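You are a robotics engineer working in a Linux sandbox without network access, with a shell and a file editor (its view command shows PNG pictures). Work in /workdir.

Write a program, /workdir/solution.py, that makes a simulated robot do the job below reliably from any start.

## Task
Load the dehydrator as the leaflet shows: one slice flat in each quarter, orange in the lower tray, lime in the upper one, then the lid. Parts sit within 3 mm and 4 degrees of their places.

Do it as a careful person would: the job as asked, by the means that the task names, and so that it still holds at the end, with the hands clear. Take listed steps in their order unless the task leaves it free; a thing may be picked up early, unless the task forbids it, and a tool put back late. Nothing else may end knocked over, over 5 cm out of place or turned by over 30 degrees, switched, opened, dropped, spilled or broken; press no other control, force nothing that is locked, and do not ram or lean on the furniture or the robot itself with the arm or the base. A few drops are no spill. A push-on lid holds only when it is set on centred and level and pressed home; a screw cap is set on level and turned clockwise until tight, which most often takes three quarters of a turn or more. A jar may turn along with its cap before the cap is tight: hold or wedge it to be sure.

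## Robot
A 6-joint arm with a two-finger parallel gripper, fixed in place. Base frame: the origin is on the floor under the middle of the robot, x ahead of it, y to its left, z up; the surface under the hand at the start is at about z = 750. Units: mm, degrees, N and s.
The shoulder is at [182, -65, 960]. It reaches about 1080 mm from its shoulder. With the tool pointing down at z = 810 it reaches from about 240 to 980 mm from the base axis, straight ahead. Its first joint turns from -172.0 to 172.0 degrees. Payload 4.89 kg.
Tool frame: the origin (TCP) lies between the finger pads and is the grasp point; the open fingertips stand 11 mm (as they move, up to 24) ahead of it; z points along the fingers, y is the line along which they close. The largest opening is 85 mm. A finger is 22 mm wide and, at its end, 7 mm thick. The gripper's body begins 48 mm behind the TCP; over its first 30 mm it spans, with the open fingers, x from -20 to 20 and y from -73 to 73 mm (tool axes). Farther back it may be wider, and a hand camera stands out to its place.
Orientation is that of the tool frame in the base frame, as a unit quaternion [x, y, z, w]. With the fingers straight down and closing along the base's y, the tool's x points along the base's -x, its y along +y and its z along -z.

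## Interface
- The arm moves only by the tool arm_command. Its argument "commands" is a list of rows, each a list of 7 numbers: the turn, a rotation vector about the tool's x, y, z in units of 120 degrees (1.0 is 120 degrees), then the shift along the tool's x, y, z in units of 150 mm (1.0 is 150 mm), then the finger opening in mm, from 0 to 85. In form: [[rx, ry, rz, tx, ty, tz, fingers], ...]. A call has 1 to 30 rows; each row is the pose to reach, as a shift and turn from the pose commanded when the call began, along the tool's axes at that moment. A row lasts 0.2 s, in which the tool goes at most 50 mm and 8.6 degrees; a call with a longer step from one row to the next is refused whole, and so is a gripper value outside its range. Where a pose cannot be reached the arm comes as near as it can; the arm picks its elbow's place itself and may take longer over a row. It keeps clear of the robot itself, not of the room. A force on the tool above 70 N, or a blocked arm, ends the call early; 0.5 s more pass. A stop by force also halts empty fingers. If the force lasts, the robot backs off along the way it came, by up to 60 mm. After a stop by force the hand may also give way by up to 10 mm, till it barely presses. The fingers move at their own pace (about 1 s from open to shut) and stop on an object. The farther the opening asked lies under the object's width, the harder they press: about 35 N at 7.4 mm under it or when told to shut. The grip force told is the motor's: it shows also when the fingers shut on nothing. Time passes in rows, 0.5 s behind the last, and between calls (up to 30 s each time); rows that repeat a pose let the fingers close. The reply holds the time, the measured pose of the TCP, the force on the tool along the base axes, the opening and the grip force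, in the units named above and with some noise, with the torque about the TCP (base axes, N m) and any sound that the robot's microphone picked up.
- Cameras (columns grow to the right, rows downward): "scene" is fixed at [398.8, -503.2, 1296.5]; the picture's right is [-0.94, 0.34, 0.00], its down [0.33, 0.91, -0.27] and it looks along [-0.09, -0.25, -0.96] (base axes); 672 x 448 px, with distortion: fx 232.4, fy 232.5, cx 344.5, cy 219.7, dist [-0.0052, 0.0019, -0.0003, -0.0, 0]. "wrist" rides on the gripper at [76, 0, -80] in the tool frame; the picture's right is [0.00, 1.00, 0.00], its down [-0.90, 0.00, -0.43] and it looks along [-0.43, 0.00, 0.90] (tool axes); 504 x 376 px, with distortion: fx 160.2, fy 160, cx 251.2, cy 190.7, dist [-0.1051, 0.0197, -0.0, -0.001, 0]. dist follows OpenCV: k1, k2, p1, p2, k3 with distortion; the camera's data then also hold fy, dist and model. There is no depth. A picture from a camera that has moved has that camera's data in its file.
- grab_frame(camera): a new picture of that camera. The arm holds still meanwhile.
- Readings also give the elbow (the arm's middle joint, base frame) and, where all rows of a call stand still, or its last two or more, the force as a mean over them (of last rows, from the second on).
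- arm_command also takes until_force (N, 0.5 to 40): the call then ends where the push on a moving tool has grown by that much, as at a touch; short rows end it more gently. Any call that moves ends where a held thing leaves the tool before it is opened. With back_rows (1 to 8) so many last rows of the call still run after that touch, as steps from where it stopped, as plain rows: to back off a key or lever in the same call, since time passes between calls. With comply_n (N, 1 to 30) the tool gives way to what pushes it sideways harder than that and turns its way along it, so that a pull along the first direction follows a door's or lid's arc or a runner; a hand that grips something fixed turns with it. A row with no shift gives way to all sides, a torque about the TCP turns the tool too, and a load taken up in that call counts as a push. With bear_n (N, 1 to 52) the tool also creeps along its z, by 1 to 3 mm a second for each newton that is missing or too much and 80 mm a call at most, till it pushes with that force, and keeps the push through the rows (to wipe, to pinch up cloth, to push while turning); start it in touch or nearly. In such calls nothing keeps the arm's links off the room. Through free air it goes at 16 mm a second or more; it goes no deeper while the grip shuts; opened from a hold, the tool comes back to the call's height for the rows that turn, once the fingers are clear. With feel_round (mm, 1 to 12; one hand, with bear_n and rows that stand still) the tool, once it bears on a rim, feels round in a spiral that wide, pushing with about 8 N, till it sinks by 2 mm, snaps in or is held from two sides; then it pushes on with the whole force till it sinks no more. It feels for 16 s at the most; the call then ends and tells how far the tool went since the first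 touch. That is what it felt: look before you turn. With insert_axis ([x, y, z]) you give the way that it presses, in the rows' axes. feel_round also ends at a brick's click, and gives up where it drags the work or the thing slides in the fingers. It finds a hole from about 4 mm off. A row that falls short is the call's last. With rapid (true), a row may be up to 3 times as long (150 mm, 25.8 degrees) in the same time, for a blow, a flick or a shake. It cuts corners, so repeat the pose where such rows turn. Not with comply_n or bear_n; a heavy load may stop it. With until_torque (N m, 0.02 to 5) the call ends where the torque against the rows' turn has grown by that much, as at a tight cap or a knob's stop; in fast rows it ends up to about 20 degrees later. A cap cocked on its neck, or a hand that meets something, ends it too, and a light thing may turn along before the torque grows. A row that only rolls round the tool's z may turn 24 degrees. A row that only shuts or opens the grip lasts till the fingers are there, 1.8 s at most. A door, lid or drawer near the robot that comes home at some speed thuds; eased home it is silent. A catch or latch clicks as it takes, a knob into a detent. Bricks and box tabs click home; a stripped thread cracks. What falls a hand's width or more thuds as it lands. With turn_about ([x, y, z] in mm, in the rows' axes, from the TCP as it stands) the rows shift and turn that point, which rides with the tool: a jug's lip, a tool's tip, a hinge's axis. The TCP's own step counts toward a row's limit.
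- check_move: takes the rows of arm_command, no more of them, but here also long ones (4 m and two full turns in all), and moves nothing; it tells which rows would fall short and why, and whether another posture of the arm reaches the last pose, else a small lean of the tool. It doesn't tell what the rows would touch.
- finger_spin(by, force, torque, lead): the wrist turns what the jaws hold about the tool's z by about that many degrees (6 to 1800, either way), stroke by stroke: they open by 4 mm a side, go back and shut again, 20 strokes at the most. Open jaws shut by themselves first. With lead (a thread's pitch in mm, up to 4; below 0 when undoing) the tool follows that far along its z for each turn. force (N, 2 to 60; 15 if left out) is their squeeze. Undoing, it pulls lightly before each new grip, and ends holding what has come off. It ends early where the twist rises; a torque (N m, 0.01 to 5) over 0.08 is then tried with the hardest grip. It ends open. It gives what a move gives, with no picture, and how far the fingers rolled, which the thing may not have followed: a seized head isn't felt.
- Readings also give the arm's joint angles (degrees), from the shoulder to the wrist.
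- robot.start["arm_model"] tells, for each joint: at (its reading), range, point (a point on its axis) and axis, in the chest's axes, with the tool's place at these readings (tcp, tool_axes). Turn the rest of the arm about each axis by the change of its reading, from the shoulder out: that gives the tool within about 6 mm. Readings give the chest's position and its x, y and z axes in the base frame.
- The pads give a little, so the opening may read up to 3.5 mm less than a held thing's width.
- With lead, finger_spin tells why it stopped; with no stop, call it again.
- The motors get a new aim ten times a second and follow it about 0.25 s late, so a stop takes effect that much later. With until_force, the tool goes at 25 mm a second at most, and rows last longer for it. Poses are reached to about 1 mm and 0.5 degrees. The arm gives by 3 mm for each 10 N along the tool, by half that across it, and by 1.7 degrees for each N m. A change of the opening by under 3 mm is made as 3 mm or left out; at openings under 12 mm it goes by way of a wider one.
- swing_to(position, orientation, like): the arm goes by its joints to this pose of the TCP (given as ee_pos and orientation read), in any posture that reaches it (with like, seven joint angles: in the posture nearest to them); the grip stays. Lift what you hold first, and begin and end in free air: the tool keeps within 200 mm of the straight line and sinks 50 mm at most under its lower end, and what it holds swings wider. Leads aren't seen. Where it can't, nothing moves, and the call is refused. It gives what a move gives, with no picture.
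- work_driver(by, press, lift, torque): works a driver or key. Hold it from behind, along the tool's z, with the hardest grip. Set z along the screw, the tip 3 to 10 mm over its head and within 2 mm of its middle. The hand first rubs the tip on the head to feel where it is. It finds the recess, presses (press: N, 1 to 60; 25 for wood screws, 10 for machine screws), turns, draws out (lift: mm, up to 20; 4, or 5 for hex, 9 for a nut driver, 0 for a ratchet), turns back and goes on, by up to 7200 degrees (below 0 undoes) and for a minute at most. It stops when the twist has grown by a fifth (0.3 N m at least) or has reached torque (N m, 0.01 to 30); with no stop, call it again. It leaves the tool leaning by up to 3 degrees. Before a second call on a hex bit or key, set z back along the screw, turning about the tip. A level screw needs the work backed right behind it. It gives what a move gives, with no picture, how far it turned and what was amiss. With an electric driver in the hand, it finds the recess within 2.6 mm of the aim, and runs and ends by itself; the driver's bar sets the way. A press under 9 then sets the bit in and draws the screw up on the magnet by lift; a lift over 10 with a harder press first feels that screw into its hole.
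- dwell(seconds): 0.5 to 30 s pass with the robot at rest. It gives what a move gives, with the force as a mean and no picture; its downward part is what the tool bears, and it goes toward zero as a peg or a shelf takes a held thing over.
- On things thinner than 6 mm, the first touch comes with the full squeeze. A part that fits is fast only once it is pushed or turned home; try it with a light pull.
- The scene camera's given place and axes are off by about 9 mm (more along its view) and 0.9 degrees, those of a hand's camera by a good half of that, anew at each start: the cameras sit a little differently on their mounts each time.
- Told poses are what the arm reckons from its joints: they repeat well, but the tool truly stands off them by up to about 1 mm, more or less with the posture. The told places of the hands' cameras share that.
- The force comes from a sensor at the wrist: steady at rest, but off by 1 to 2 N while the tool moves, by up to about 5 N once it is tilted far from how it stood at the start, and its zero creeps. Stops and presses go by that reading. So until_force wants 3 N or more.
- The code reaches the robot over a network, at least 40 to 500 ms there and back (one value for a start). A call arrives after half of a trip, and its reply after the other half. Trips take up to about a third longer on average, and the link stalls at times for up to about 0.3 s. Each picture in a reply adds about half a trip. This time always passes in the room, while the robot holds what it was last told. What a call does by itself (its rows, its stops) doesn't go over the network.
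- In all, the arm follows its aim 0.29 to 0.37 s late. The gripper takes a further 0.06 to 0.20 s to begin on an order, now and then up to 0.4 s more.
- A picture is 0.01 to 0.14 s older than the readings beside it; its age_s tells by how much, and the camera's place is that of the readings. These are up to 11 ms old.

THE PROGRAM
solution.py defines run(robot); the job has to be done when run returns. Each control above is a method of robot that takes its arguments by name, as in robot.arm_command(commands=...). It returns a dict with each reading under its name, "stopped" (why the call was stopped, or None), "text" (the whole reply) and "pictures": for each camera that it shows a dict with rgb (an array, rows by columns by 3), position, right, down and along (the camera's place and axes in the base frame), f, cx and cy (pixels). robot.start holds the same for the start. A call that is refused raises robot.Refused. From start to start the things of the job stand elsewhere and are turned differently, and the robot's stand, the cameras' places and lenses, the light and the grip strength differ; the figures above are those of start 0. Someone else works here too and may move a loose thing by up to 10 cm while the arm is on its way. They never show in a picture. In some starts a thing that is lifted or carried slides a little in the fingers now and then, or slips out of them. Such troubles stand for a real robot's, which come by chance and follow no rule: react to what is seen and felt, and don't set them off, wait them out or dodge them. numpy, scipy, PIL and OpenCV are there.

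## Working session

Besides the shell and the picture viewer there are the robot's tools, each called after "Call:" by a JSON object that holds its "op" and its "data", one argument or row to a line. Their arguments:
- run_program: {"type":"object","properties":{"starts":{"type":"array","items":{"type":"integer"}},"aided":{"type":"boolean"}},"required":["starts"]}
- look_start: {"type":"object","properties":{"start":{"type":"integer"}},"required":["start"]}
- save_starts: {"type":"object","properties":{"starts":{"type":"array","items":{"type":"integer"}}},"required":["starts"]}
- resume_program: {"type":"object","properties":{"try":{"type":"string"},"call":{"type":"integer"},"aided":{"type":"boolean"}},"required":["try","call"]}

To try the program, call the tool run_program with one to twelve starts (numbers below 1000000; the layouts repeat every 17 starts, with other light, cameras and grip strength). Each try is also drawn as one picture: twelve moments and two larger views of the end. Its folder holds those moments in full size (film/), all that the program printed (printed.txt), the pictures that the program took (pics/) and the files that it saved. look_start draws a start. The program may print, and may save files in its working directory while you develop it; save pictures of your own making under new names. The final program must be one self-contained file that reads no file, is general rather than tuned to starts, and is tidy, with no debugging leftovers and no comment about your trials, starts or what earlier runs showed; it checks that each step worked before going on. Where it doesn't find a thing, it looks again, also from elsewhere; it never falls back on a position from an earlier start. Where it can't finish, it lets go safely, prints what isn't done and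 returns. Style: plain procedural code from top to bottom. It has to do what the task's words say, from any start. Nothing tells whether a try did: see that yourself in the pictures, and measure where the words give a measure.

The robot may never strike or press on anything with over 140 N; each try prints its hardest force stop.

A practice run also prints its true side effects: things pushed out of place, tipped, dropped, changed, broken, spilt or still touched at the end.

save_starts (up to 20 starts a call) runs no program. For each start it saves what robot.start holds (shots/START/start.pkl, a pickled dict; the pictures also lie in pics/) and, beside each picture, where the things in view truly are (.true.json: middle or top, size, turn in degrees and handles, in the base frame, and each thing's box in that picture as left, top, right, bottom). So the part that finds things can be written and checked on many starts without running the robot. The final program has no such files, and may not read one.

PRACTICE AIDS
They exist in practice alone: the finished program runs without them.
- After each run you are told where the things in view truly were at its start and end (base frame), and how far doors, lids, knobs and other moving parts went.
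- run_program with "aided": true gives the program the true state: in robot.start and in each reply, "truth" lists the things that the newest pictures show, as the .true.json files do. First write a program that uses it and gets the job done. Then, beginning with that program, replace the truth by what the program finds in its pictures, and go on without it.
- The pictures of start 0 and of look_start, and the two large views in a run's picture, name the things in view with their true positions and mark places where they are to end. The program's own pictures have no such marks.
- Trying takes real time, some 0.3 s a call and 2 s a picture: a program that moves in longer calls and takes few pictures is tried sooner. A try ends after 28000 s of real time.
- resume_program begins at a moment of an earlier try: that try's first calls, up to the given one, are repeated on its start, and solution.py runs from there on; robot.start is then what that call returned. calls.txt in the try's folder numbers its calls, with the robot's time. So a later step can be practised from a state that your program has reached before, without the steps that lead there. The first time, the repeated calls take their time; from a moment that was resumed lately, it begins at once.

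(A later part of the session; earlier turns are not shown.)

```bash
cd /workdir/dev; ls; cat build.sh; wc -l p*.py
```

```text
build.sh
cal1.npy
common.py
core.py
dims.py
dr.sh
e1.py
e2.py
e3.py
e4.py
ev.py
geo.py
lg.sh
p1_see.py
p2_fit.py
p3_arm.py
p4_job.py
sheet.py
t_col.py
t_col2.py
t_col3.py
t_cov.py
t_err.py
t_fit.py
t_hand.py
t_hover.py
t_hover2.py
t_mast.py
t_mem.py
t_mesh.py
t_ortho.py
t_place.py
t_plan.py
t_plan2.py
t_scan.py
t_tilt.py
tail_dev.py
tail_drop.py
tr.sh
v.py
#!/bin/bash
cd /workdir/dev
cat p1_see.py p2_fit.py p3_arm.py p4_job.py > core.py
if [ "$1" = final ]; then cp core.py ../solution.py
elif [ "$1" = drop ]; then (cat core.py tail_dev.py; echo "$2"; cat tail_drop.py) > ../solution.py
else cat core.py tail_dev.py > ../solution.py; fi
python3 -m py_compile ../solution.py && wc -l core.py
  253 p1_see.py
  142 p2_fit.py
  287 p3_arm.py
  485 p4_job.py
 1167 total
```

```bash
cd /workdir/dev; cat p1_see.py p2_fit.py
```

```text
"""Load the dehydrator: tray, four orange slices, tray, four lime slices, lid.

Poses are 4x4 matrices in the base frame (mm). A thing is a dict with its kind and
the pose of the middle of its underside. Things are found by matching models of
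their edges to the pictures, and every step is looked at before the next begins.
"""
from types import SimpleNamespace

import cv2
import numpy as np
from scipy.ndimage import gaussian_filter1d
from scipy.spatial.transform import Rotation

# The parts, with heights above each one's underside.
HEIGHT = {"base": 62.0, "tray": 30.0, "lid": 30.0, "orange": 6.0, "lime": 6.0}
GRIP_WIDTH = {"tray": 30.0, "lid": 32.0, "orange": 50.0, "lime": 44.0}  # hub, knob, slices
HALF_SIZE = {"base": 84.0, "tray": 80.0, "lid": 80.0, "orange": 25.0, "lime": 22.0}
SLICES = ("orange", "lime")
BASE_FLOOR = 55.0
TRAY_FLOOR = 7.0
RACK_HEIGHT = 14.0
NESTING = 5.0  # a tray's or the lid's foot sinks this far into the rim below
PLAY = 0.8  # and may be set this far off that rim's middle
QUARTER = 41.0  # the leaflet has each slice this far from both ribs
TABLE_GUESS = 750.0
CAMERA_IN_TOOL = np.array([76.0, 0.0, -80.0])


class Trouble(Exception):
    """A step did not work."""


# ---------------------------------------------------------------- geometry

def pose(position=(0, 0, 0), turn=(0, 0, 0)):
    """The pose with this position and rotation vector (degrees)."""
    T = np.eye(4)
    T[:3, :3] = Rotation.from_rotvec(turn, degrees=True).as_matrix()
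    T[:3, 3] = position
    return T


def level(x, y, z, yaw=0.0):
    return pose((x, y, z), (0, 0, yaw))


def raised(T, height):
    return pose((0, 0, height)) @ T


def tilted(tilt):
    """Poses that are tilted this much, to all sides."""
    angles = np.linspace(0, 2 * np.pi, 1 + tilt // 2, endpoint=False)
    return [pose(turn=(tilt * np.cos(angle), tilt * np.sin(angle), 0)) for angle in angles]


def apply(T, points):
    return np.asarray(points) @ T[:3, :3].T + T[:3, 3]


def yaw_of(T):
    return np.degrees(np.arctan2(T[1, 0], T[0, 0]))


def tilt_of(T):
    return np.degrees(np.arccos(min(1.0, abs(T[2, 2]))))


def apart(A, B):
    """Horizontal distance between two poses."""
    return np.linalg.norm(A[:2, 3] - B[:2, 3])


def turn_between(A, B):
    """Rotation vector (degrees, in A's axes) that turns A into B."""
    return Rotation.from_matrix(A[:3, :3].T @ B[:3, :3]).as_rotvec(degrees=True)


# ---------------------------------------------------------------- edge models

def circles(radii, z, count):
    """Points and outward normals on concentric circles."""
    angles = np.linspace(0, 2 * np.pi, count, endpoint=False)
    normals = np.tile(np.c_[np.cos(angles), np.sin(angles), np.zeros(count)], (len(radii), 1))
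    return normals * np.repeat(radii, count)[:, None] + [0, 0, z], normals


def squares(distances, z, spread):
    """Points and outward normals on lines that repeat every quarter turn."""
    points = np.array([[d, s, z] for d in distances for s in spread], float)
    turns = [level(0, 0, 0, yaw) for yaw in (0, 90, 180, 270)]
    return (np.vstack([apply(T, points) for T in turns]),
            np.repeat([T[:3, 0] for T in turns], len(points), axis=0))


def edges(shape, look, channel="light", coarse=True, fine=True):
    """Edges that look like a bright or dark line, like stripes, or like a step that is bright or dark inside."""
    return SimpleNamespace(points=shape[0], normals=shape[1], channel=channel, coarse=coarse, fine=fine,
                           order=1 if look.endswith("inside") else 2,
                           sign={"bright": -1, "dark": 1, "stripes": 0}[look.split()[0]])


SIDE = np.linspace(-70, 70, 21)
MODELS = {
    "base": [edges(circles(10.8 + 6.76 * np.arange(2, 9), BASE_FLOOR, 25), "dark line", coarse=False),
             edges(circles([20, 33, 46, 59], BASE_FLOOR, 23), "stripes", fine=False),
             edges(squares([77], 58.5, SIDE), "dark line"),
             edges(squares([76], 57, SIDE), "bright inside", fine=False)],
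    "tray": [edges(squares([78.4], 30, SIDE), "bright line"),
             edges(circles([13.2], 24.5, 20), "bright line"),
             edges(squares([0], 12, np.linspace(24, 66, 7)), "bright line"),
             edges(squares([14, 63], 6.5, np.arange(-59.5, 60, 14)), "bright line", coarse=False)],
    "lid": [edges(squares([42, 50, 58], 9, np.linspace(-21, 21, 9)), "dark line"),
            edges(squares([79.5], 9, SIDE), "bright inside", "blue", fine=False),
            edges(circles([16], 30, 20), "dark inside", fine=False)],
    "orange": [edges(circles([23.6], 6, 48), "bright inside")],
    "lime": [edges(circles([20.6], 6, 48), "bright inside")],
}


def finger_reach(opening):
    """How far the fingertips stand ahead of the TCP."""
    return np.sqrt(57.5 ** 2 - (opening / 2 - 5.5) ** 2) - 33.15


def hand_pieces(opening):
    """The gripper as convex pieces: half their width along x, and their outline in (y, z)."""
    y, z = opening / 2, finger_reach(opening)
    finger = [(11, [(y, z), (y + 7, z), (y + 7, z - 38), (y, z - 38)]),
              (8, [(y + 7, z - 6), (y + 14, z - 38), (y + 7, z - 38)]),
              (14, [(y + 2, z - 38), (y + 14, z - 38), (y + 31, z - 46), (y + 31, z - 57), (y + 2, z - 50)]),
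              (20, [(y + 3, z - 39), (y + 14, z - 42), (24, -72), (10, -72)]),
              (10, [(y + 31, z - 48), (68, -72), (52, -72), (y + 18, z - 52)])]
    mirrored = [(half, [(-a, b) for a, b in outline]) for half, outline in finger]
    return finger + mirrored + [(20, [(-20, -48), (20, -48), (20, -72), (-20, -72)]),
                                (36, [(-25, -62), (25, -62), (25, -72), (-25, -72)])]


def prism(half, outline, steps=1):
    """Points along the edges of a piece of the gripper."""
    corners = np.array(outline, float)
    ring = np.vstack([corners + (np.roll(corners, -1, 0) - corners) * i / steps for i in range(steps)])
    return np.vstack([np.c_[np.full(len(ring), x), ring] for x in (-half, 0, half)])


# ---------------------------------------------------------------- pictures

def make_view(picture, mount=np.eye(4)):
    """A picture with its camera's pose, corrected by mount, and the channels to search in."""
    told = np.eye(4)
    told[:3] = np.array([picture[key] for key in ("right", "down", "along", "position")]).T
    rgb = picture["rgb"].astype(np.float32)
    return SimpleNamespace(picture=picture, told=told, camera=told @ mount, rgb=rgb,
                           light=rgb.mean(2), blue=(rgb[..., 2] - rgb[..., 0]) / (rgb.mean(2) + 30),
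                           hidden=np.zeros((600, 600), np.uint8))


def pinhole(camera, points):
    """Undistorted picture coordinates of points, and their depth."""
    local = (points - camera[:3, 3]) @ camera[:3, :3]
    return np.clip(local[..., :2] / np.maximum(local[..., 2:], 1.0), -2.9, 2.9), local[..., 2]


def pixels(view, points, camera=None):
    picture = view.picture
    flat, _ = pinhole(view.camera if camera is None else camera, points)
    x, y = flat[..., 0], flat[..., 1]
    k1, k2, p1, p2, k3 = picture.get("dist", np.zeros(5))
    r2 = x * x + y * y
    scale = 1 + r2 * (k1 + r2 * (k2 + r2 * k3))
    u = x * scale + 2 * p1 * x * y + p2 * (r2 + 2 * x * x)
    v = y * scale + 2 * p2 * x * y + p1 * (r2 + 2 * y * y)
    return np.stack([picture["cx"] + picture["f"] * u, picture["cy"] + picture.get("fy", picture["f"]) * v], -1)


def hide(view, points):
    """Leave out of all matching what lies behind the convex hull of these points."""
    hull = cv2.convexHull((pinhole(view.camera, points)[0] * 100 + 300).astype(np.int32))
    cv2.fillConvexPoly(view.hidden, hull, 1)
    cv2.polylines(view.hidden, [hull], True, 1, 4)


def in_sight(view, points):
    flat, depth = pinhole(view.camera, points)
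    cell = (flat * 100 + 300).astype(int)
    uv = pixels(view, points)
    inside = (uv > 2).all(-1) & (uv < np.array(view.light.shape[::-1]) - 3).all(-1)
    return inside & (depth > 20) & (abs(flat) < 2.8).all(-1) & (view.hidden[cell[..., 1], cell[..., 0]] == 0)


def sample(view, channel, points):
    """A channel's values at a two-dimensional array of points."""
    uv = np.clip(pixels(view, points), -9, 9999).astype(np.float32)
    return cv2.remap(getattr(view, channel), uv[..., 0], uv[..., 1], cv2.INTER_CUBIC,
                     borderMode=cv2.BORDER_REPLICATE)


def grain(view, T):
    """Millimetres to a pixel at this place."""
    return np.linalg.norm(T[:3, 3] - view.camera[:3, 3]) / view.picture["f"]


# ---------------------------------------------------------------- finding things

def edge_maps(view, group, points):
    """How well each point of a plane shows the group's kind of edge, for 24 directions of its normal."""
    image = sample(view, group.channel, points)
    image = np.log(np.maximum(image, 0) + 15) if group.channel == "light" else image * 2
    image = cv2.GaussianBlur(image, (0, 0), 0.8)
    seen = cv2.erode(in_sight(view, points).astype(np.float32), np.ones((3, 3)))
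    normals = [(float(np.cos(angle)), float(np.sin(angle))) for angle in np.radians(15 * np.arange(24))]
    if group.order == 1:
        dy, dx = np.gradient(image)
        scale = group.sign * seen / (np.hypot(dx, dy) + 0.03)
        maps = [(c * dx + s * dy) * scale for c, s in normals]
        return [m * m * m for m in maps]
    xx, yy, xy = (cv2.Sobel(image, cv2.CV_32F, *axes) / 4 for axes in ((2, 0), (0, 2), (1, 1)))
    scale = seen / (np.sqrt(xx * xx + yy * yy + 2 * xy * xy) + 0.012)
    maps = [(c * c * xx + 2 * c * s * xy + s * s * yy) * scale for c, s in normals[:12]]
    if group.sign == 0:
        return [1.5 * cv2.blur(abs(maps[i]) - abs(maps[i - 6]), (3, 3)) for i in range(12)] * 2
    return [group.sign * m for m in maps] * 2


def scan(view, kind, around, radius, step, count=3, tilt=0):
    """The best matches (score, pose) of a kind within radius of the pose around, tilted this much against it."""
    span, rim = int(radius / step), int((30 if kind in SLICES else 112) / step)
    size = 2 * span + 1
    line = np.arange(-span - rim, span + rim + 1) * step
    plane = np.stack([*np.meshgrid(line, line), np.zeros((len(line), len(line)))], -1)
    yaws = [0] if kind in SLICES else np.linspace(0, 90, int(55 / step), endpoint=False)
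    turns = [T @ level(0, 0, 0, yaw) for T in tilted(tilt) for yaw in yaws]
    scores = np.zeros((len(turns), size, size), np.float32)
    groups = [group for group in MODELS[kind] if group.coarse]
    for group in groups:
        z, skip, maps = group.points[0, 2], 1 + len(group.points) // 50, {}
        for score, turn in zip(scores, turns):
            cells = np.rint((apply(turn, group.points[::skip]) - [0, 0, z]) / [step, step, 2 * step]).astype(int)
            normals = apply(turn, group.normals[::skip])
            bins = np.rint(np.degrees(np.arctan2(normals[:, 1], normals[:, 0])) / 15).astype(int) % 24
            total = np.zeros_like(score)
            for (x, y, layer), direction in zip(cells + [rim, rim, 0], bins):
                if layer not in maps:
                    maps[layer] = edge_maps(view, group, apply(around, plane + [0, 0, z + 2 * step * layer]))
                total += maps[layer][direction][y:y + size, x:x + size]
            score += total / (len(cells) * len(groups))
    best, found = scores.max(0), []
    for _ in range(count):
        y, x = np.unravel_index(best.argmax(), best.shape)
        place = level((x - span) * step, (y - span) * step, 0)
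        found.append((best[y, x], around @ place @ turns[scores[:, y, x].argmax()]))
        cv2.circle(best, (int(x), int(y)), int(rim * 0.8), -1.0, -1)
    return found


def measure(view, kind, T, window):
    """Search across each edge of the model, window mm to either side, for the picture's edge."""
    size = grain(view, T)
    step = size / 4
    points, normals, places, across, looked_at = [], [], [], [], 0
    for group in (group for group in MODELS[kind] if group.fine):
        visible = in_sight(view, apply(T, group.points))
        if not visible.any():
            continue
        looked_at += visible.sum()
        P, N = group.points[visible], group.normals[visible]
        tangent = np.cross(N, [0, 0, 1])
        sigma = max(0.85 * size, 0.55 * group.order) / step
        inner, margin = int(max(window, size) / step) + 1, int(3 * sigma)
        offsets = np.arange(-inner - margin, inner + margin + 1) * step
        lines = P[:, None] + offsets[:, None] * N[:, None]
        values = np.mean([sample(view, group.channel, apply(T, lines + side * tangent[:, None]))
                          for side in (-1.2, 0, 1.2)], 0)
        mean = values.mean(1, keepdims=True)
        response = gaussian_filter1d((values - mean) / (mean + 15), sigma, order=group.order)
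        response = group.sign * sigma ** group.order * response[:, margin:-margin]
        peak = response.argmax(1)
        good = (peak > 0) & (peak < 2 * inner) & (response.max(1) > 0.012)
        before, at, after = (response[good, peak[good] + i] for i in (-1, 0, 1))
        shift = (peak[good] - inner + 0.5 * (before - after) / (before - 2 * at + after - 1e-9)) * step
        edge = P[good] + shift[:, None] * N[good]
        place = pixels(view, apply(T, edge))
        along = pixels(view, apply(T, edge + tangent[good])) - place
        points.append(P[good])
        normals.append(N[good])
        places.append(place)
        across.append(along[:, ::-1] * [1, -1] / (np.linalg.norm(along, axis=1, keepdims=True) + 1e-9))
    return SimpleNamespace(view=view, looked_at=looked_at,
                           points=np.vstack(points + [np.zeros((0, 3))]),
                           normals=np.vstack(normals + [np.zeros((0, 3))]),
                           places=np.vstack(places + [np.zeros((0, 2))]),
                           across=np.vstack(across + [np.zeros((0, 2))]))


def misfit(marks, T, growth=0.0, camera=None):
    """Pixels between the measured edges and the model at T."""
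    model = pixels(marks.view, apply(T, marks.points + growth * marks.normals), camera)
    return ((model - marks.places) * marks.across).sum(1)


def solve(errors, slack, x):
    """Robust least squares from x on; slack tells how far each unknown may be expected to leave zero."""
    prior = 0.25 / np.square(slack)
    for scale in (4, 2, 1, 0.6, 0.4, 0.4, 0.4):
        e = errors(x)
        J = np.stack([(errors(x + nudge) - e) * 1e3 for nudge in np.eye(len(x)) * 1e-3], 1)
        weighted = J.T / (1 + (e / scale) ** 2)
        x = x - np.linalg.solve(weighted @ J + np.diag(prior), weighted @ e + prior * x)
    return x


def fit(views, kind, guess, rise=0.05, tilt=0.02, windows=(3.0, 2.0, 2.0)):
    """Refine a thing's pose. It may rise (mm) and tilt (degrees) about this much from the guess."""
    round_one = kind in SLICES
    slack = [20, 20, rise, tilt, tilt, 0.01 if round_one else 10, 0.5 if round_one else 0.01]
    x = np.zeros(7)

    def errors(x):
        return np.concatenate([misfit(m, guess @ pose(x[:3], x[3:6]), x[6]) for m in marks])

    for window in windows:
        marks = [measure(view, kind, guess @ pose(x[:3], x[3:6]), window) for view in views]
        x = solve(errors, slack, x)
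    everything = len(views) * sum(len(group.points) for group in MODELS[kind] if group.fine)
    looked_at = max(sum(m.looked_at for m in marks), 0.35 * everything)
    quality = (abs(errors(x)) < 0.6).sum() / looked_at if abs(x[6]) < 1.3 else 0.0
    return SimpleNamespace(kind=kind, pose=guess @ pose(x[:3], x[3:6]), quality=quality, marks=marks)


def colour(view, T, kind):
    """What the rind of a slice at this pose shows: "orange", "lime", "glare" or nothing."""
    points = apply(T, circles(HALF_SIZE[kind] - np.array([0, 0.7, 1.4, 2.1]), 6, 24)[0])
    points = points[in_sight(view, points)]
    if len(points) < 30:
        return None
    rgb = sample(view, "rgb", points[None])[0].clip(0, 255)
    red, green, blue = rgb.T
    yellow = np.maximum(red, green) - blue
    purity = yellow / (rgb.max(1) + 20)
    if np.quantile(purity, 0.75) < 0.15:
        return "glare" if np.median(rgb) > 160 else None
    redness = ((red - green) / (yellow.clip(0) + 5))[purity >= np.median(purity)]
    return "orange" if np.quantile(redness, [0.05, 0.6]).mean() > 0.1 else "lime"


def is_there(thing):
    return thing.quality > 0.55


def has_colour(view, thing):
    return colour(view, thing.pose, thing.kind) in (thing.kind, "glare")


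def covered(view, tray):
    """Points of a tray's floor around which something hides the mesh."""
    line = np.arange(-70, 71, 3.5)
    points = apply(tray, np.stack([*np.meshgrid(line, line), np.full((len(line), len(line)), 6.5)], -1))
    light = sample(view, "light", points)
    bars = (light[:-1:2, :-1:2] + light[2::2, :-1:2] + light[:-1:2, 2::2] + light[2::2, 2::2]) / 4
    plain = (bars - light[1::2, 1::2] < 0.2 * bars) & in_sight(view, points[1::2, 1::2])
    plain[8:12, 8:12] = False  # the hub
    return points[1::2, 1::2][cv2.erode(plain.astype(np.uint8), np.ones((3, 3)), borderValue=0) > 0]


def propped(kind, floor, tilt):
    """The height of a thing that is tilted this much, with its low side on a floor."""
    return floor + HALF_SIZE[kind] * np.sin(np.radians(tilt))


def spot(view, kind, around, radius, floors, count=2, tilts=(0,), **freedom):
    """The things of a kind that a close view shows near a place, on floors of these heights, best first."""
    step = float(np.clip(grain(view, around), 1.25, 2.0)) if len(tilts) == 1 else 2.0
    matches = [match for z in floors for tilt in tilts
               for match in scan(view, kind, level(*around[:2, 3], propped(kind, z, tilt)), radius, step, count, tilt)]
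    fits = [fit([view], kind, T, **freedom) for score, T in matches if score > 0.2]
    found = []
    for thing in sorted(filter(is_there, fits), key=lambda thing: -thing.quality):
        if all(apart(thing.pose, other.pose) > 20 for other in found):
            found.append(thing)
    return found


def glimpse(view, kinds, around, radius, table):
    """Rough poses of the loose things that a far view shows, best first."""
    least = {"base": 0.38, "tray": 0.46, "lid": 0.29, "orange": 0.38, "lime": 0.38}
    found = []
    for kind in kinds:
        z = table + (RACK_HEIGHT if kind in SLICES else 0)
        for score, T in scan(view, kind, level(*around[:2, 3], z), radius, 2.0, 10 if kind in SLICES else 3):
            room = 30 if kind in SLICES else 110
            taken = any(apart(T, other.pose) < room for other in found)
            thing = SimpleNamespace(kind=kind, pose=T, quality=score)
            if score > least[kind] and not taken and (kind not in SLICES or has_colour(view, thing)):
                found.append(thing)
    return found
```

```bash
cd /workdir/dev; cat p3_arm.py
```

```text
# ---------------------------------------------------------------- the arm

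def note(job, reply):
    """Take over the readings of a reply."""
    job.hand = np.eye(4)
    job.hand[:3, :3] = Rotation.from_quat(reply["orientation"]).as_matrix()
    job.hand[:3, 3] = reply["ee_pos"]
    job.width, job.squeeze = reply["gripper_width"], reply["grip_force"]


def arm_sizes(start):
    """The lengths that decide what the arm reaches, from its model."""
    model = start["arm_model"]
    points, axes = np.array(model["point"]), np.array(model["axis"])
    upper, fore = (np.linalg.norm(np.cross(points[j] - points[i], axes[1])) for i, j in ((1, 3), (3, 4)))
    return SimpleNamespace(shoulder=points[0] + start["chest position"], upper=upper, fore=fore,
                           sideways=(points[6] - points[0]) @ axes[1],
                           wrist=(points[5] - points[6]) @ axes[5],
                           tool=(model["tcp"] - points[5]) @ axes[6])


def posture(job, T):
    """For a tool pose: the arm's spare reach (mm), and the angles of its first, second and last joints."""
    arm = job.arm
    centre = T[:3, 3] - arm.tool * T[:3, 2] - arm.shoulder
    swing = np.arctan2(centre[1], centre[0]) - np.arcsin(min(1.0, arm.sideways / np.hypot(*centre[:2])))
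    hinge = np.cross([-np.sin(swing), np.cos(swing), 0], T[:3, 2])
    hinge /= np.linalg.norm(hinge) + 1e-9
    wrist = centre + arm.wrist * hinge
    out = wrist @ [np.cos(swing), np.sin(swing), 0]
    span = np.hypot(out, wrist[2])
    bend = np.arccos(np.clip((arm.upper ** 2 + span ** 2 - arm.fore ** 2) / (2 * arm.upper * span), -1, 1))
    return SimpleNamespace(spare=arm.upper + arm.fore - span, swing=np.degrees(swing),
                           pitch=np.degrees(np.arctan2(out, wrist[2]) - bend),
                           roll=np.degrees(np.arctan2(-hinge @ T[:3, 1], hinge @ T[:3, 0])))


def leeway(job, T):
    """About how far (mm) a tool pose is from the end of the reach, of the wrist's roll, and from the robot's mast."""
    arm = posture(job, T)
    mast = -105.5 - 0.42 * max(0.0, arm.pitch - 21)
    return min(arm.spare - 9, 165 - abs(arm.roll), 7 * (arm.swing - mast))


def reachable(job, T):
    return leeway(job, T) > 0


def twist(job, A, B):
    """The turn about the vertical from tool pose A to B that keeps the last joint in its range."""
    a, b = posture(job, A), posture(job, B)
    return (b.swing - a.swing + 180) % 360 - 180 - (b.roll - a.roll)


def pointing_down(yaw, lean=0.0):
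    """The tool with its camera towards yaw, and its fingers leaning that way by lean."""
    return level(0, 0, 0, yaw) @ pose(turn=(180, 0, 0)) @ pose(turn=(0, lean, 0))


def shifted(T, position):
    return pose(position - T[:3, 3]) @ T


def path(job, A, B, step):
    """Tool poses on the straight line from A to B, at most step mm and 8 degrees apart."""
    turn = twist(job, A, B)
    rest = turn_between(A, level(0, 0, 0, -turn) @ B)
    shift = B[:3, 3] - A[:3, 3]
    count = int(max(np.linalg.norm(shift) / step, (abs(turn) + np.linalg.norm(rest)) / 8)) + 1
    return [shifted(level(0, 0, 0, turn * share) @ A @ pose(turn=rest * share), A[:3, 3] + shift * share)
            for share in np.arange(1, count + 1) / count]


def holds(job):
    return job.squeeze > 1.2 and abs(job.width - GRIP_WIDTH[job.held.kind]) < 5


def move(job, goal, step=45.0, feel=None):
    """Move the tool straight to a pose. With feel (N) it stops at a touch, and tells whether it did."""
    for _ in range(6):
        poses = path(job, job.hand, goal, step)
        rows = [[*turn_between(job.hand, T) / 120, *(T[:3, 3] - job.hand[:3, 3]) @ job.hand[:3, :3] / 150, job.opening]
                for T in poses[:21]]
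        reply = job.robot.arm_command(commands=np.array(rows).tolist(), **({"until_force": feel} if feel else {}))
        note(job, reply)
        if job.held and not holds(job):
            raise Trouble(f"the {job.held.kind} slipped out of the fingers")
        if reply["stopped"] and feel:
            return True
        if reply["stopped"]:
            raise Trouble(f"the arm was stopped: {reply['stopped']}")
        if len(rows) == len(poses) and np.linalg.norm(goal[:3, 3] - job.hand[:3, 3]) < 4:
            return False
    raise Trouble("the arm did not reach its aim")


def set_fingers(job, opening):
    job.opening = float(opening)
    note(job, job.robot.arm_command(commands=[[0.0] * 6 + [job.opening]] * 2))


def safe_height(job):
    """Everything on the worktop lies well below this."""
    return max([job.table + HEIGHT["base"]]
               + [propped(thing.kind, thing.pose[2, 3], 1.4 * tilt_of(thing.pose)) + HEIGHT[thing.kind]
                  for thing in job.stack + job.loose]) + 18


def lifted(job, T, load=None):
    """The tool pose above T at which the fingertips, and a thing held at load, are at a safe height."""
    lowest = apply(T, [[x, 0, 24] for x in (-11, 11)])[:, 2].min()
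    if load:
        corners = HALF_SIZE[load.kind] * np.array([[x, y, 0] for x in (-1, 1) for y in (-1, 1)])
        lowest = min(lowest, apply(T @ load.pose, corners)[:, 2].min())
    return raised(T, max(0.0, safe_height(job) - lowest))


def travel(job, goal):
    """Go up, across and to a place above the goal, clear of the things and of the leaflet behind the base."""
    step = 25.0 if job.held else 45.0
    start, end = lifted(job, job.hand, job.held), lifted(job, goal, job.held)
    if start[2, 3] > job.hand[2, 3] + 5:
        move(job, start, step)
    stops = [start, end]
    for T in (start, end):
        behind = (T[:3, 3] - job.stack[0].pose[:3, 3]) @ job.inwards - 45 if job.stack else 0
        if behind > 10 and apart(start, end) > 200:
            stops.insert(-1, pose(-behind * job.inwards) @ T)
    front = np.r_[(job.middle[:3, 3] - 130 * job.inwards)[:2], max(start[2, 3], end[2, 3])]
    routes = [stops, [start, shifted(start, front), end], [start, shifted(end, front), end],
              [start, shifted(start, front), shifted(end, front), end]]

    def ease(route):
        least = min(leeway(job, T) for A, B in zip(route, route[1:]) for T in path(job, A, B, 45))
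        return min(least, leeway(job, start) - 1, -3)

    for T in max(routes, key=ease)[1:]:
        move(job, T, step)


def take_view(job):
    """A picture from the hand's camera, without the gripper in it."""
    view = make_view(job.robot.grab_frame(camera="wrist")["pictures"]["wrist"], job.mount)
    for half, outline in hand_pieces(job.width):
        hide(view, apply(job.hand, prism(half, outline)))
    return view


def look_down(job, T, distance, shift=(0, 0, 0), heading=None):
    """Take a picture with the camera this far above T and, as far as reach allows, towards heading."""
    heading = yaw_of(job.hand) if heading is None else heading
    options = []
    for lean in (0, 8, 16, 24, 32, 40, 48):
        for turn in range(-180, 180, 15):
            H = pointing_down(heading + turn, lean)
            ahead = 0.7 * distance * np.tan(np.radians(6 - lean)) * level(0, 0, 0, heading + turn)[:3, 0]
            H[:3, 3] = T[:3, 3] + [0, 0, distance] + shift + ahead - H[:3, :3] @ CAMERA_IN_TOOL
            H = lifted(job, H)
            strays_out = apart(H, job.middle) > max(350.0, apart(T, job.middle)) and distance < 250
            if reachable(job, H) and not strays_out:
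                options.append((lean + 0.3 * abs(turn), H))
    if not options:
        raise Trouble("a place that has to be looked at is out of reach")
    job.opening = 85.0
    travel(job, min(options, key=lambda option: option[0])[1])
    if job.width < 83:
        set_fingers(job, 85)
    return take_view(job)


# ---------------------------------------------------------------- choosing a grip

def blocks(thing):
    """A thing as upright blocks: pose, half sizes, corner radius and height."""
    T = thing.pose
    if thing.kind in SLICES:
        return [(T, (0, 0), HALF_SIZE[thing.kind], 6)]
    if thing.kind == "base":
        return [(T, (81, 81), 4, BASE_FLOOR + 2)]
    if thing.kind == "lid":
        return [(T, (80, 80), 0, 9), (T, (0, 0), 16, 30)]
    walls = [(T @ level(0, 0, 0, yaw) @ level(78.5, 0, 0), (1.5, 80), 0, 30) for yaw in (0, 90, 180, 270)]
    return walls + [(T, (0, 0), 15, 24.5), (T, (77, 1.5), 0, 12), (T, (1.5, 77), 0, 12)]


def hand_points(opening):
    """Points on the hand, and the room that each should be given."""
    camera = [CAMERA_IN_TOOL + [x, y, z] for x in (-22, 0, 22) for y in (-24, 0, 24) for z in (-30, 14)]
    body = [circles([42], z, 16)[0] - [back, 0, 0] for z in (-76, -95, -120, -150) for back in (0, 12)]
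    pieces = hand_pieces(opening)
    pieces += [(10, [(y, -72), (y, -100)]) for y in (-68, 68)]
    points = np.vstack([prism(half, outline, 4) for half, outline in pieces] + [camera] + body)
    return points, np.clip(0.2 * (finger_reach(opening) - 25 - points[:, 2]), 0, 7)


def clearance(T, hand, obstacles):
    """The least room (mm) that the hand has when it comes down to T."""
    points, margins = apply(T, hand[0]), hand[1]
    least = 50.0
    for B, half, radius, top in obstacles:
        local = (points - B[:3, 3]) @ B[:3, :3]
        outside = abs(local[:, :2]) - half
        beside = np.linalg.norm(outside.clip(0), axis=1) + outside.max(1).clip(max=0) - radius
        least = min(least, np.maximum(beside - margins, 2 * (local[:, 2] - top - margins)).min())
    return least


def grip_on(kind, yaw, lean, slide):
    """The tool's pose in a thing's frame: on the hub above the ribs, on the knob, or on a slice's rind."""
    G = pointing_down(yaw, lean)
    corner = {"tray": 13.5, "lid": 11.0}.get(kind, -2.0)  # height of the fingertips' lowest corner
    off_centre = np.clip(0.3 * lean + slide, -6, 6)
    tip = corner + (11 - off_centre * np.sign(lean)) * np.sin(np.radians(abs(lean)))
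    G[:3, 3] = [0, 0, tip] - G[:3, :3] @ [-off_centre, 0, finger_reach(GRIP_WIDTH[kind])]
    return G


def grip_options(job, kind, T, style, opening, obstacles, yaws):
    """(cost, yaw, tool pose) of the grips that reach a thing at T and touch nothing else."""
    hand = hand_points(opening)
    near = [block for block in obstacles if apart(block[0], T) < 270]
    options = []
    for yaw in yaws:
        G = grip_on(kind, yaw, *style)
        H = T @ G
        load = SimpleNamespace(kind=kind, pose=np.linalg.inv(G))
        if reachable(job, H) and reachable(job, lifted(job, H, load)):
            room = clearance(H, hand, near)
            if room > 0.3:
                options.append((12 * max(0.0, 4 - room), yaw, H))
    return options


def obstacles_besides(job, thing):
    return [block for other in job.stack + job.loose if other is not thing for block in blocks(other)]


def place_for(job, kind, target, yaw, style, grip, obstacles):
    """(cost, tool pose) of the best way to set a thing, gripped from tool pose grip, down on its target."""
    yaws = np.arange(0, 360, 15) if kind in SLICES else yaw + np.arange(0, 360, 90)
    options = grip_options(job, kind, target, style, release_opening(kind), obstacles, yaws)
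    return min(((cost + 0.05 * abs(twist(job, grip, H)), H) for cost, _, H in options),
               key=lambda option: option[0], default=None)


def release_opening(kind):
    return GRIP_WIDTH[kind] + (4.5 if kind in SLICES else 12)


def awkwardness(job, thing, H):
    """What speaks against gripping a thing from tool pose H."""
    closing = H[:3, 1]
    cost = 0.03 * abs(twist(job, job.hand, H)) + 0.04 * abs(posture(job, H).roll - 100) + 60 * abs(closing[2])
    if thing.kind in job.rows and not on_stack(job, thing):
        along = abs(closing @ job.rows[thing.kind])
        if thing.pose[2, 3] > job.table + RACK_HEIGHT - 1:  # on the rack the fingers had best pass beside its rails,
            cost += min(8.0, 20 * along)
        else:  # and next to it, alongside the rack
            cost += 60 * np.sqrt(1 - min(1.0, along) ** 2)
    return cost + 30 * sum(apart(H, T) < 4 and abs(closing @ T[:3, 1]) > 0.95 for T in job.failed)


def plan(job, thing, target):
    """Choose how to grip a thing so that it can be taken from where it is and set down on its target."""
    kind = thing.kind
    obstacles = obstacles_besides(job, thing)
    leans = (0, 6, 12, 18, 24, 30, -8, -16, -24) + (() if kind in SLICES else (36, 42, -32))
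    slides = (0, -5, 5) if kind in SLICES and on_stack(job, thing) else (0,)
    best = None
    for style in ((lean, slide) for lean in leans for slide in slides):
        for spare in (12, 6) if kind in SLICES else (18,):
            toll = max(style[0], -1.5 * style[0]) + abs(style[1]) + (10 if spare == 6 else 0)
            if best and best.cost < toll:
                continue
            opening = GRIP_WIDTH[kind] + spare
            picks = [(cost + toll + awkwardness(job, thing, H), yaw, H) for cost, yaw, H
                     in grip_options(job, kind, thing.pose, style, opening, obstacles, range(0, 360, 5))]
            for cost, yaw, H in sorted(picks, key=lambda option: option[0])[:3 if kind in SLICES else 20]:
                place = place_for(job, kind, target, yaw, style, H, obstacles)
                if place and (not best or cost + place[0] < best.cost):
                    best = SimpleNamespace(cost=cost + place[0], pick=H, place=place[1], opening=opening)
    if not best:
        job.failed.append(thing.pose)
        raise Trouble(f"the fingers cannot get at the {kind}")
    return best
```

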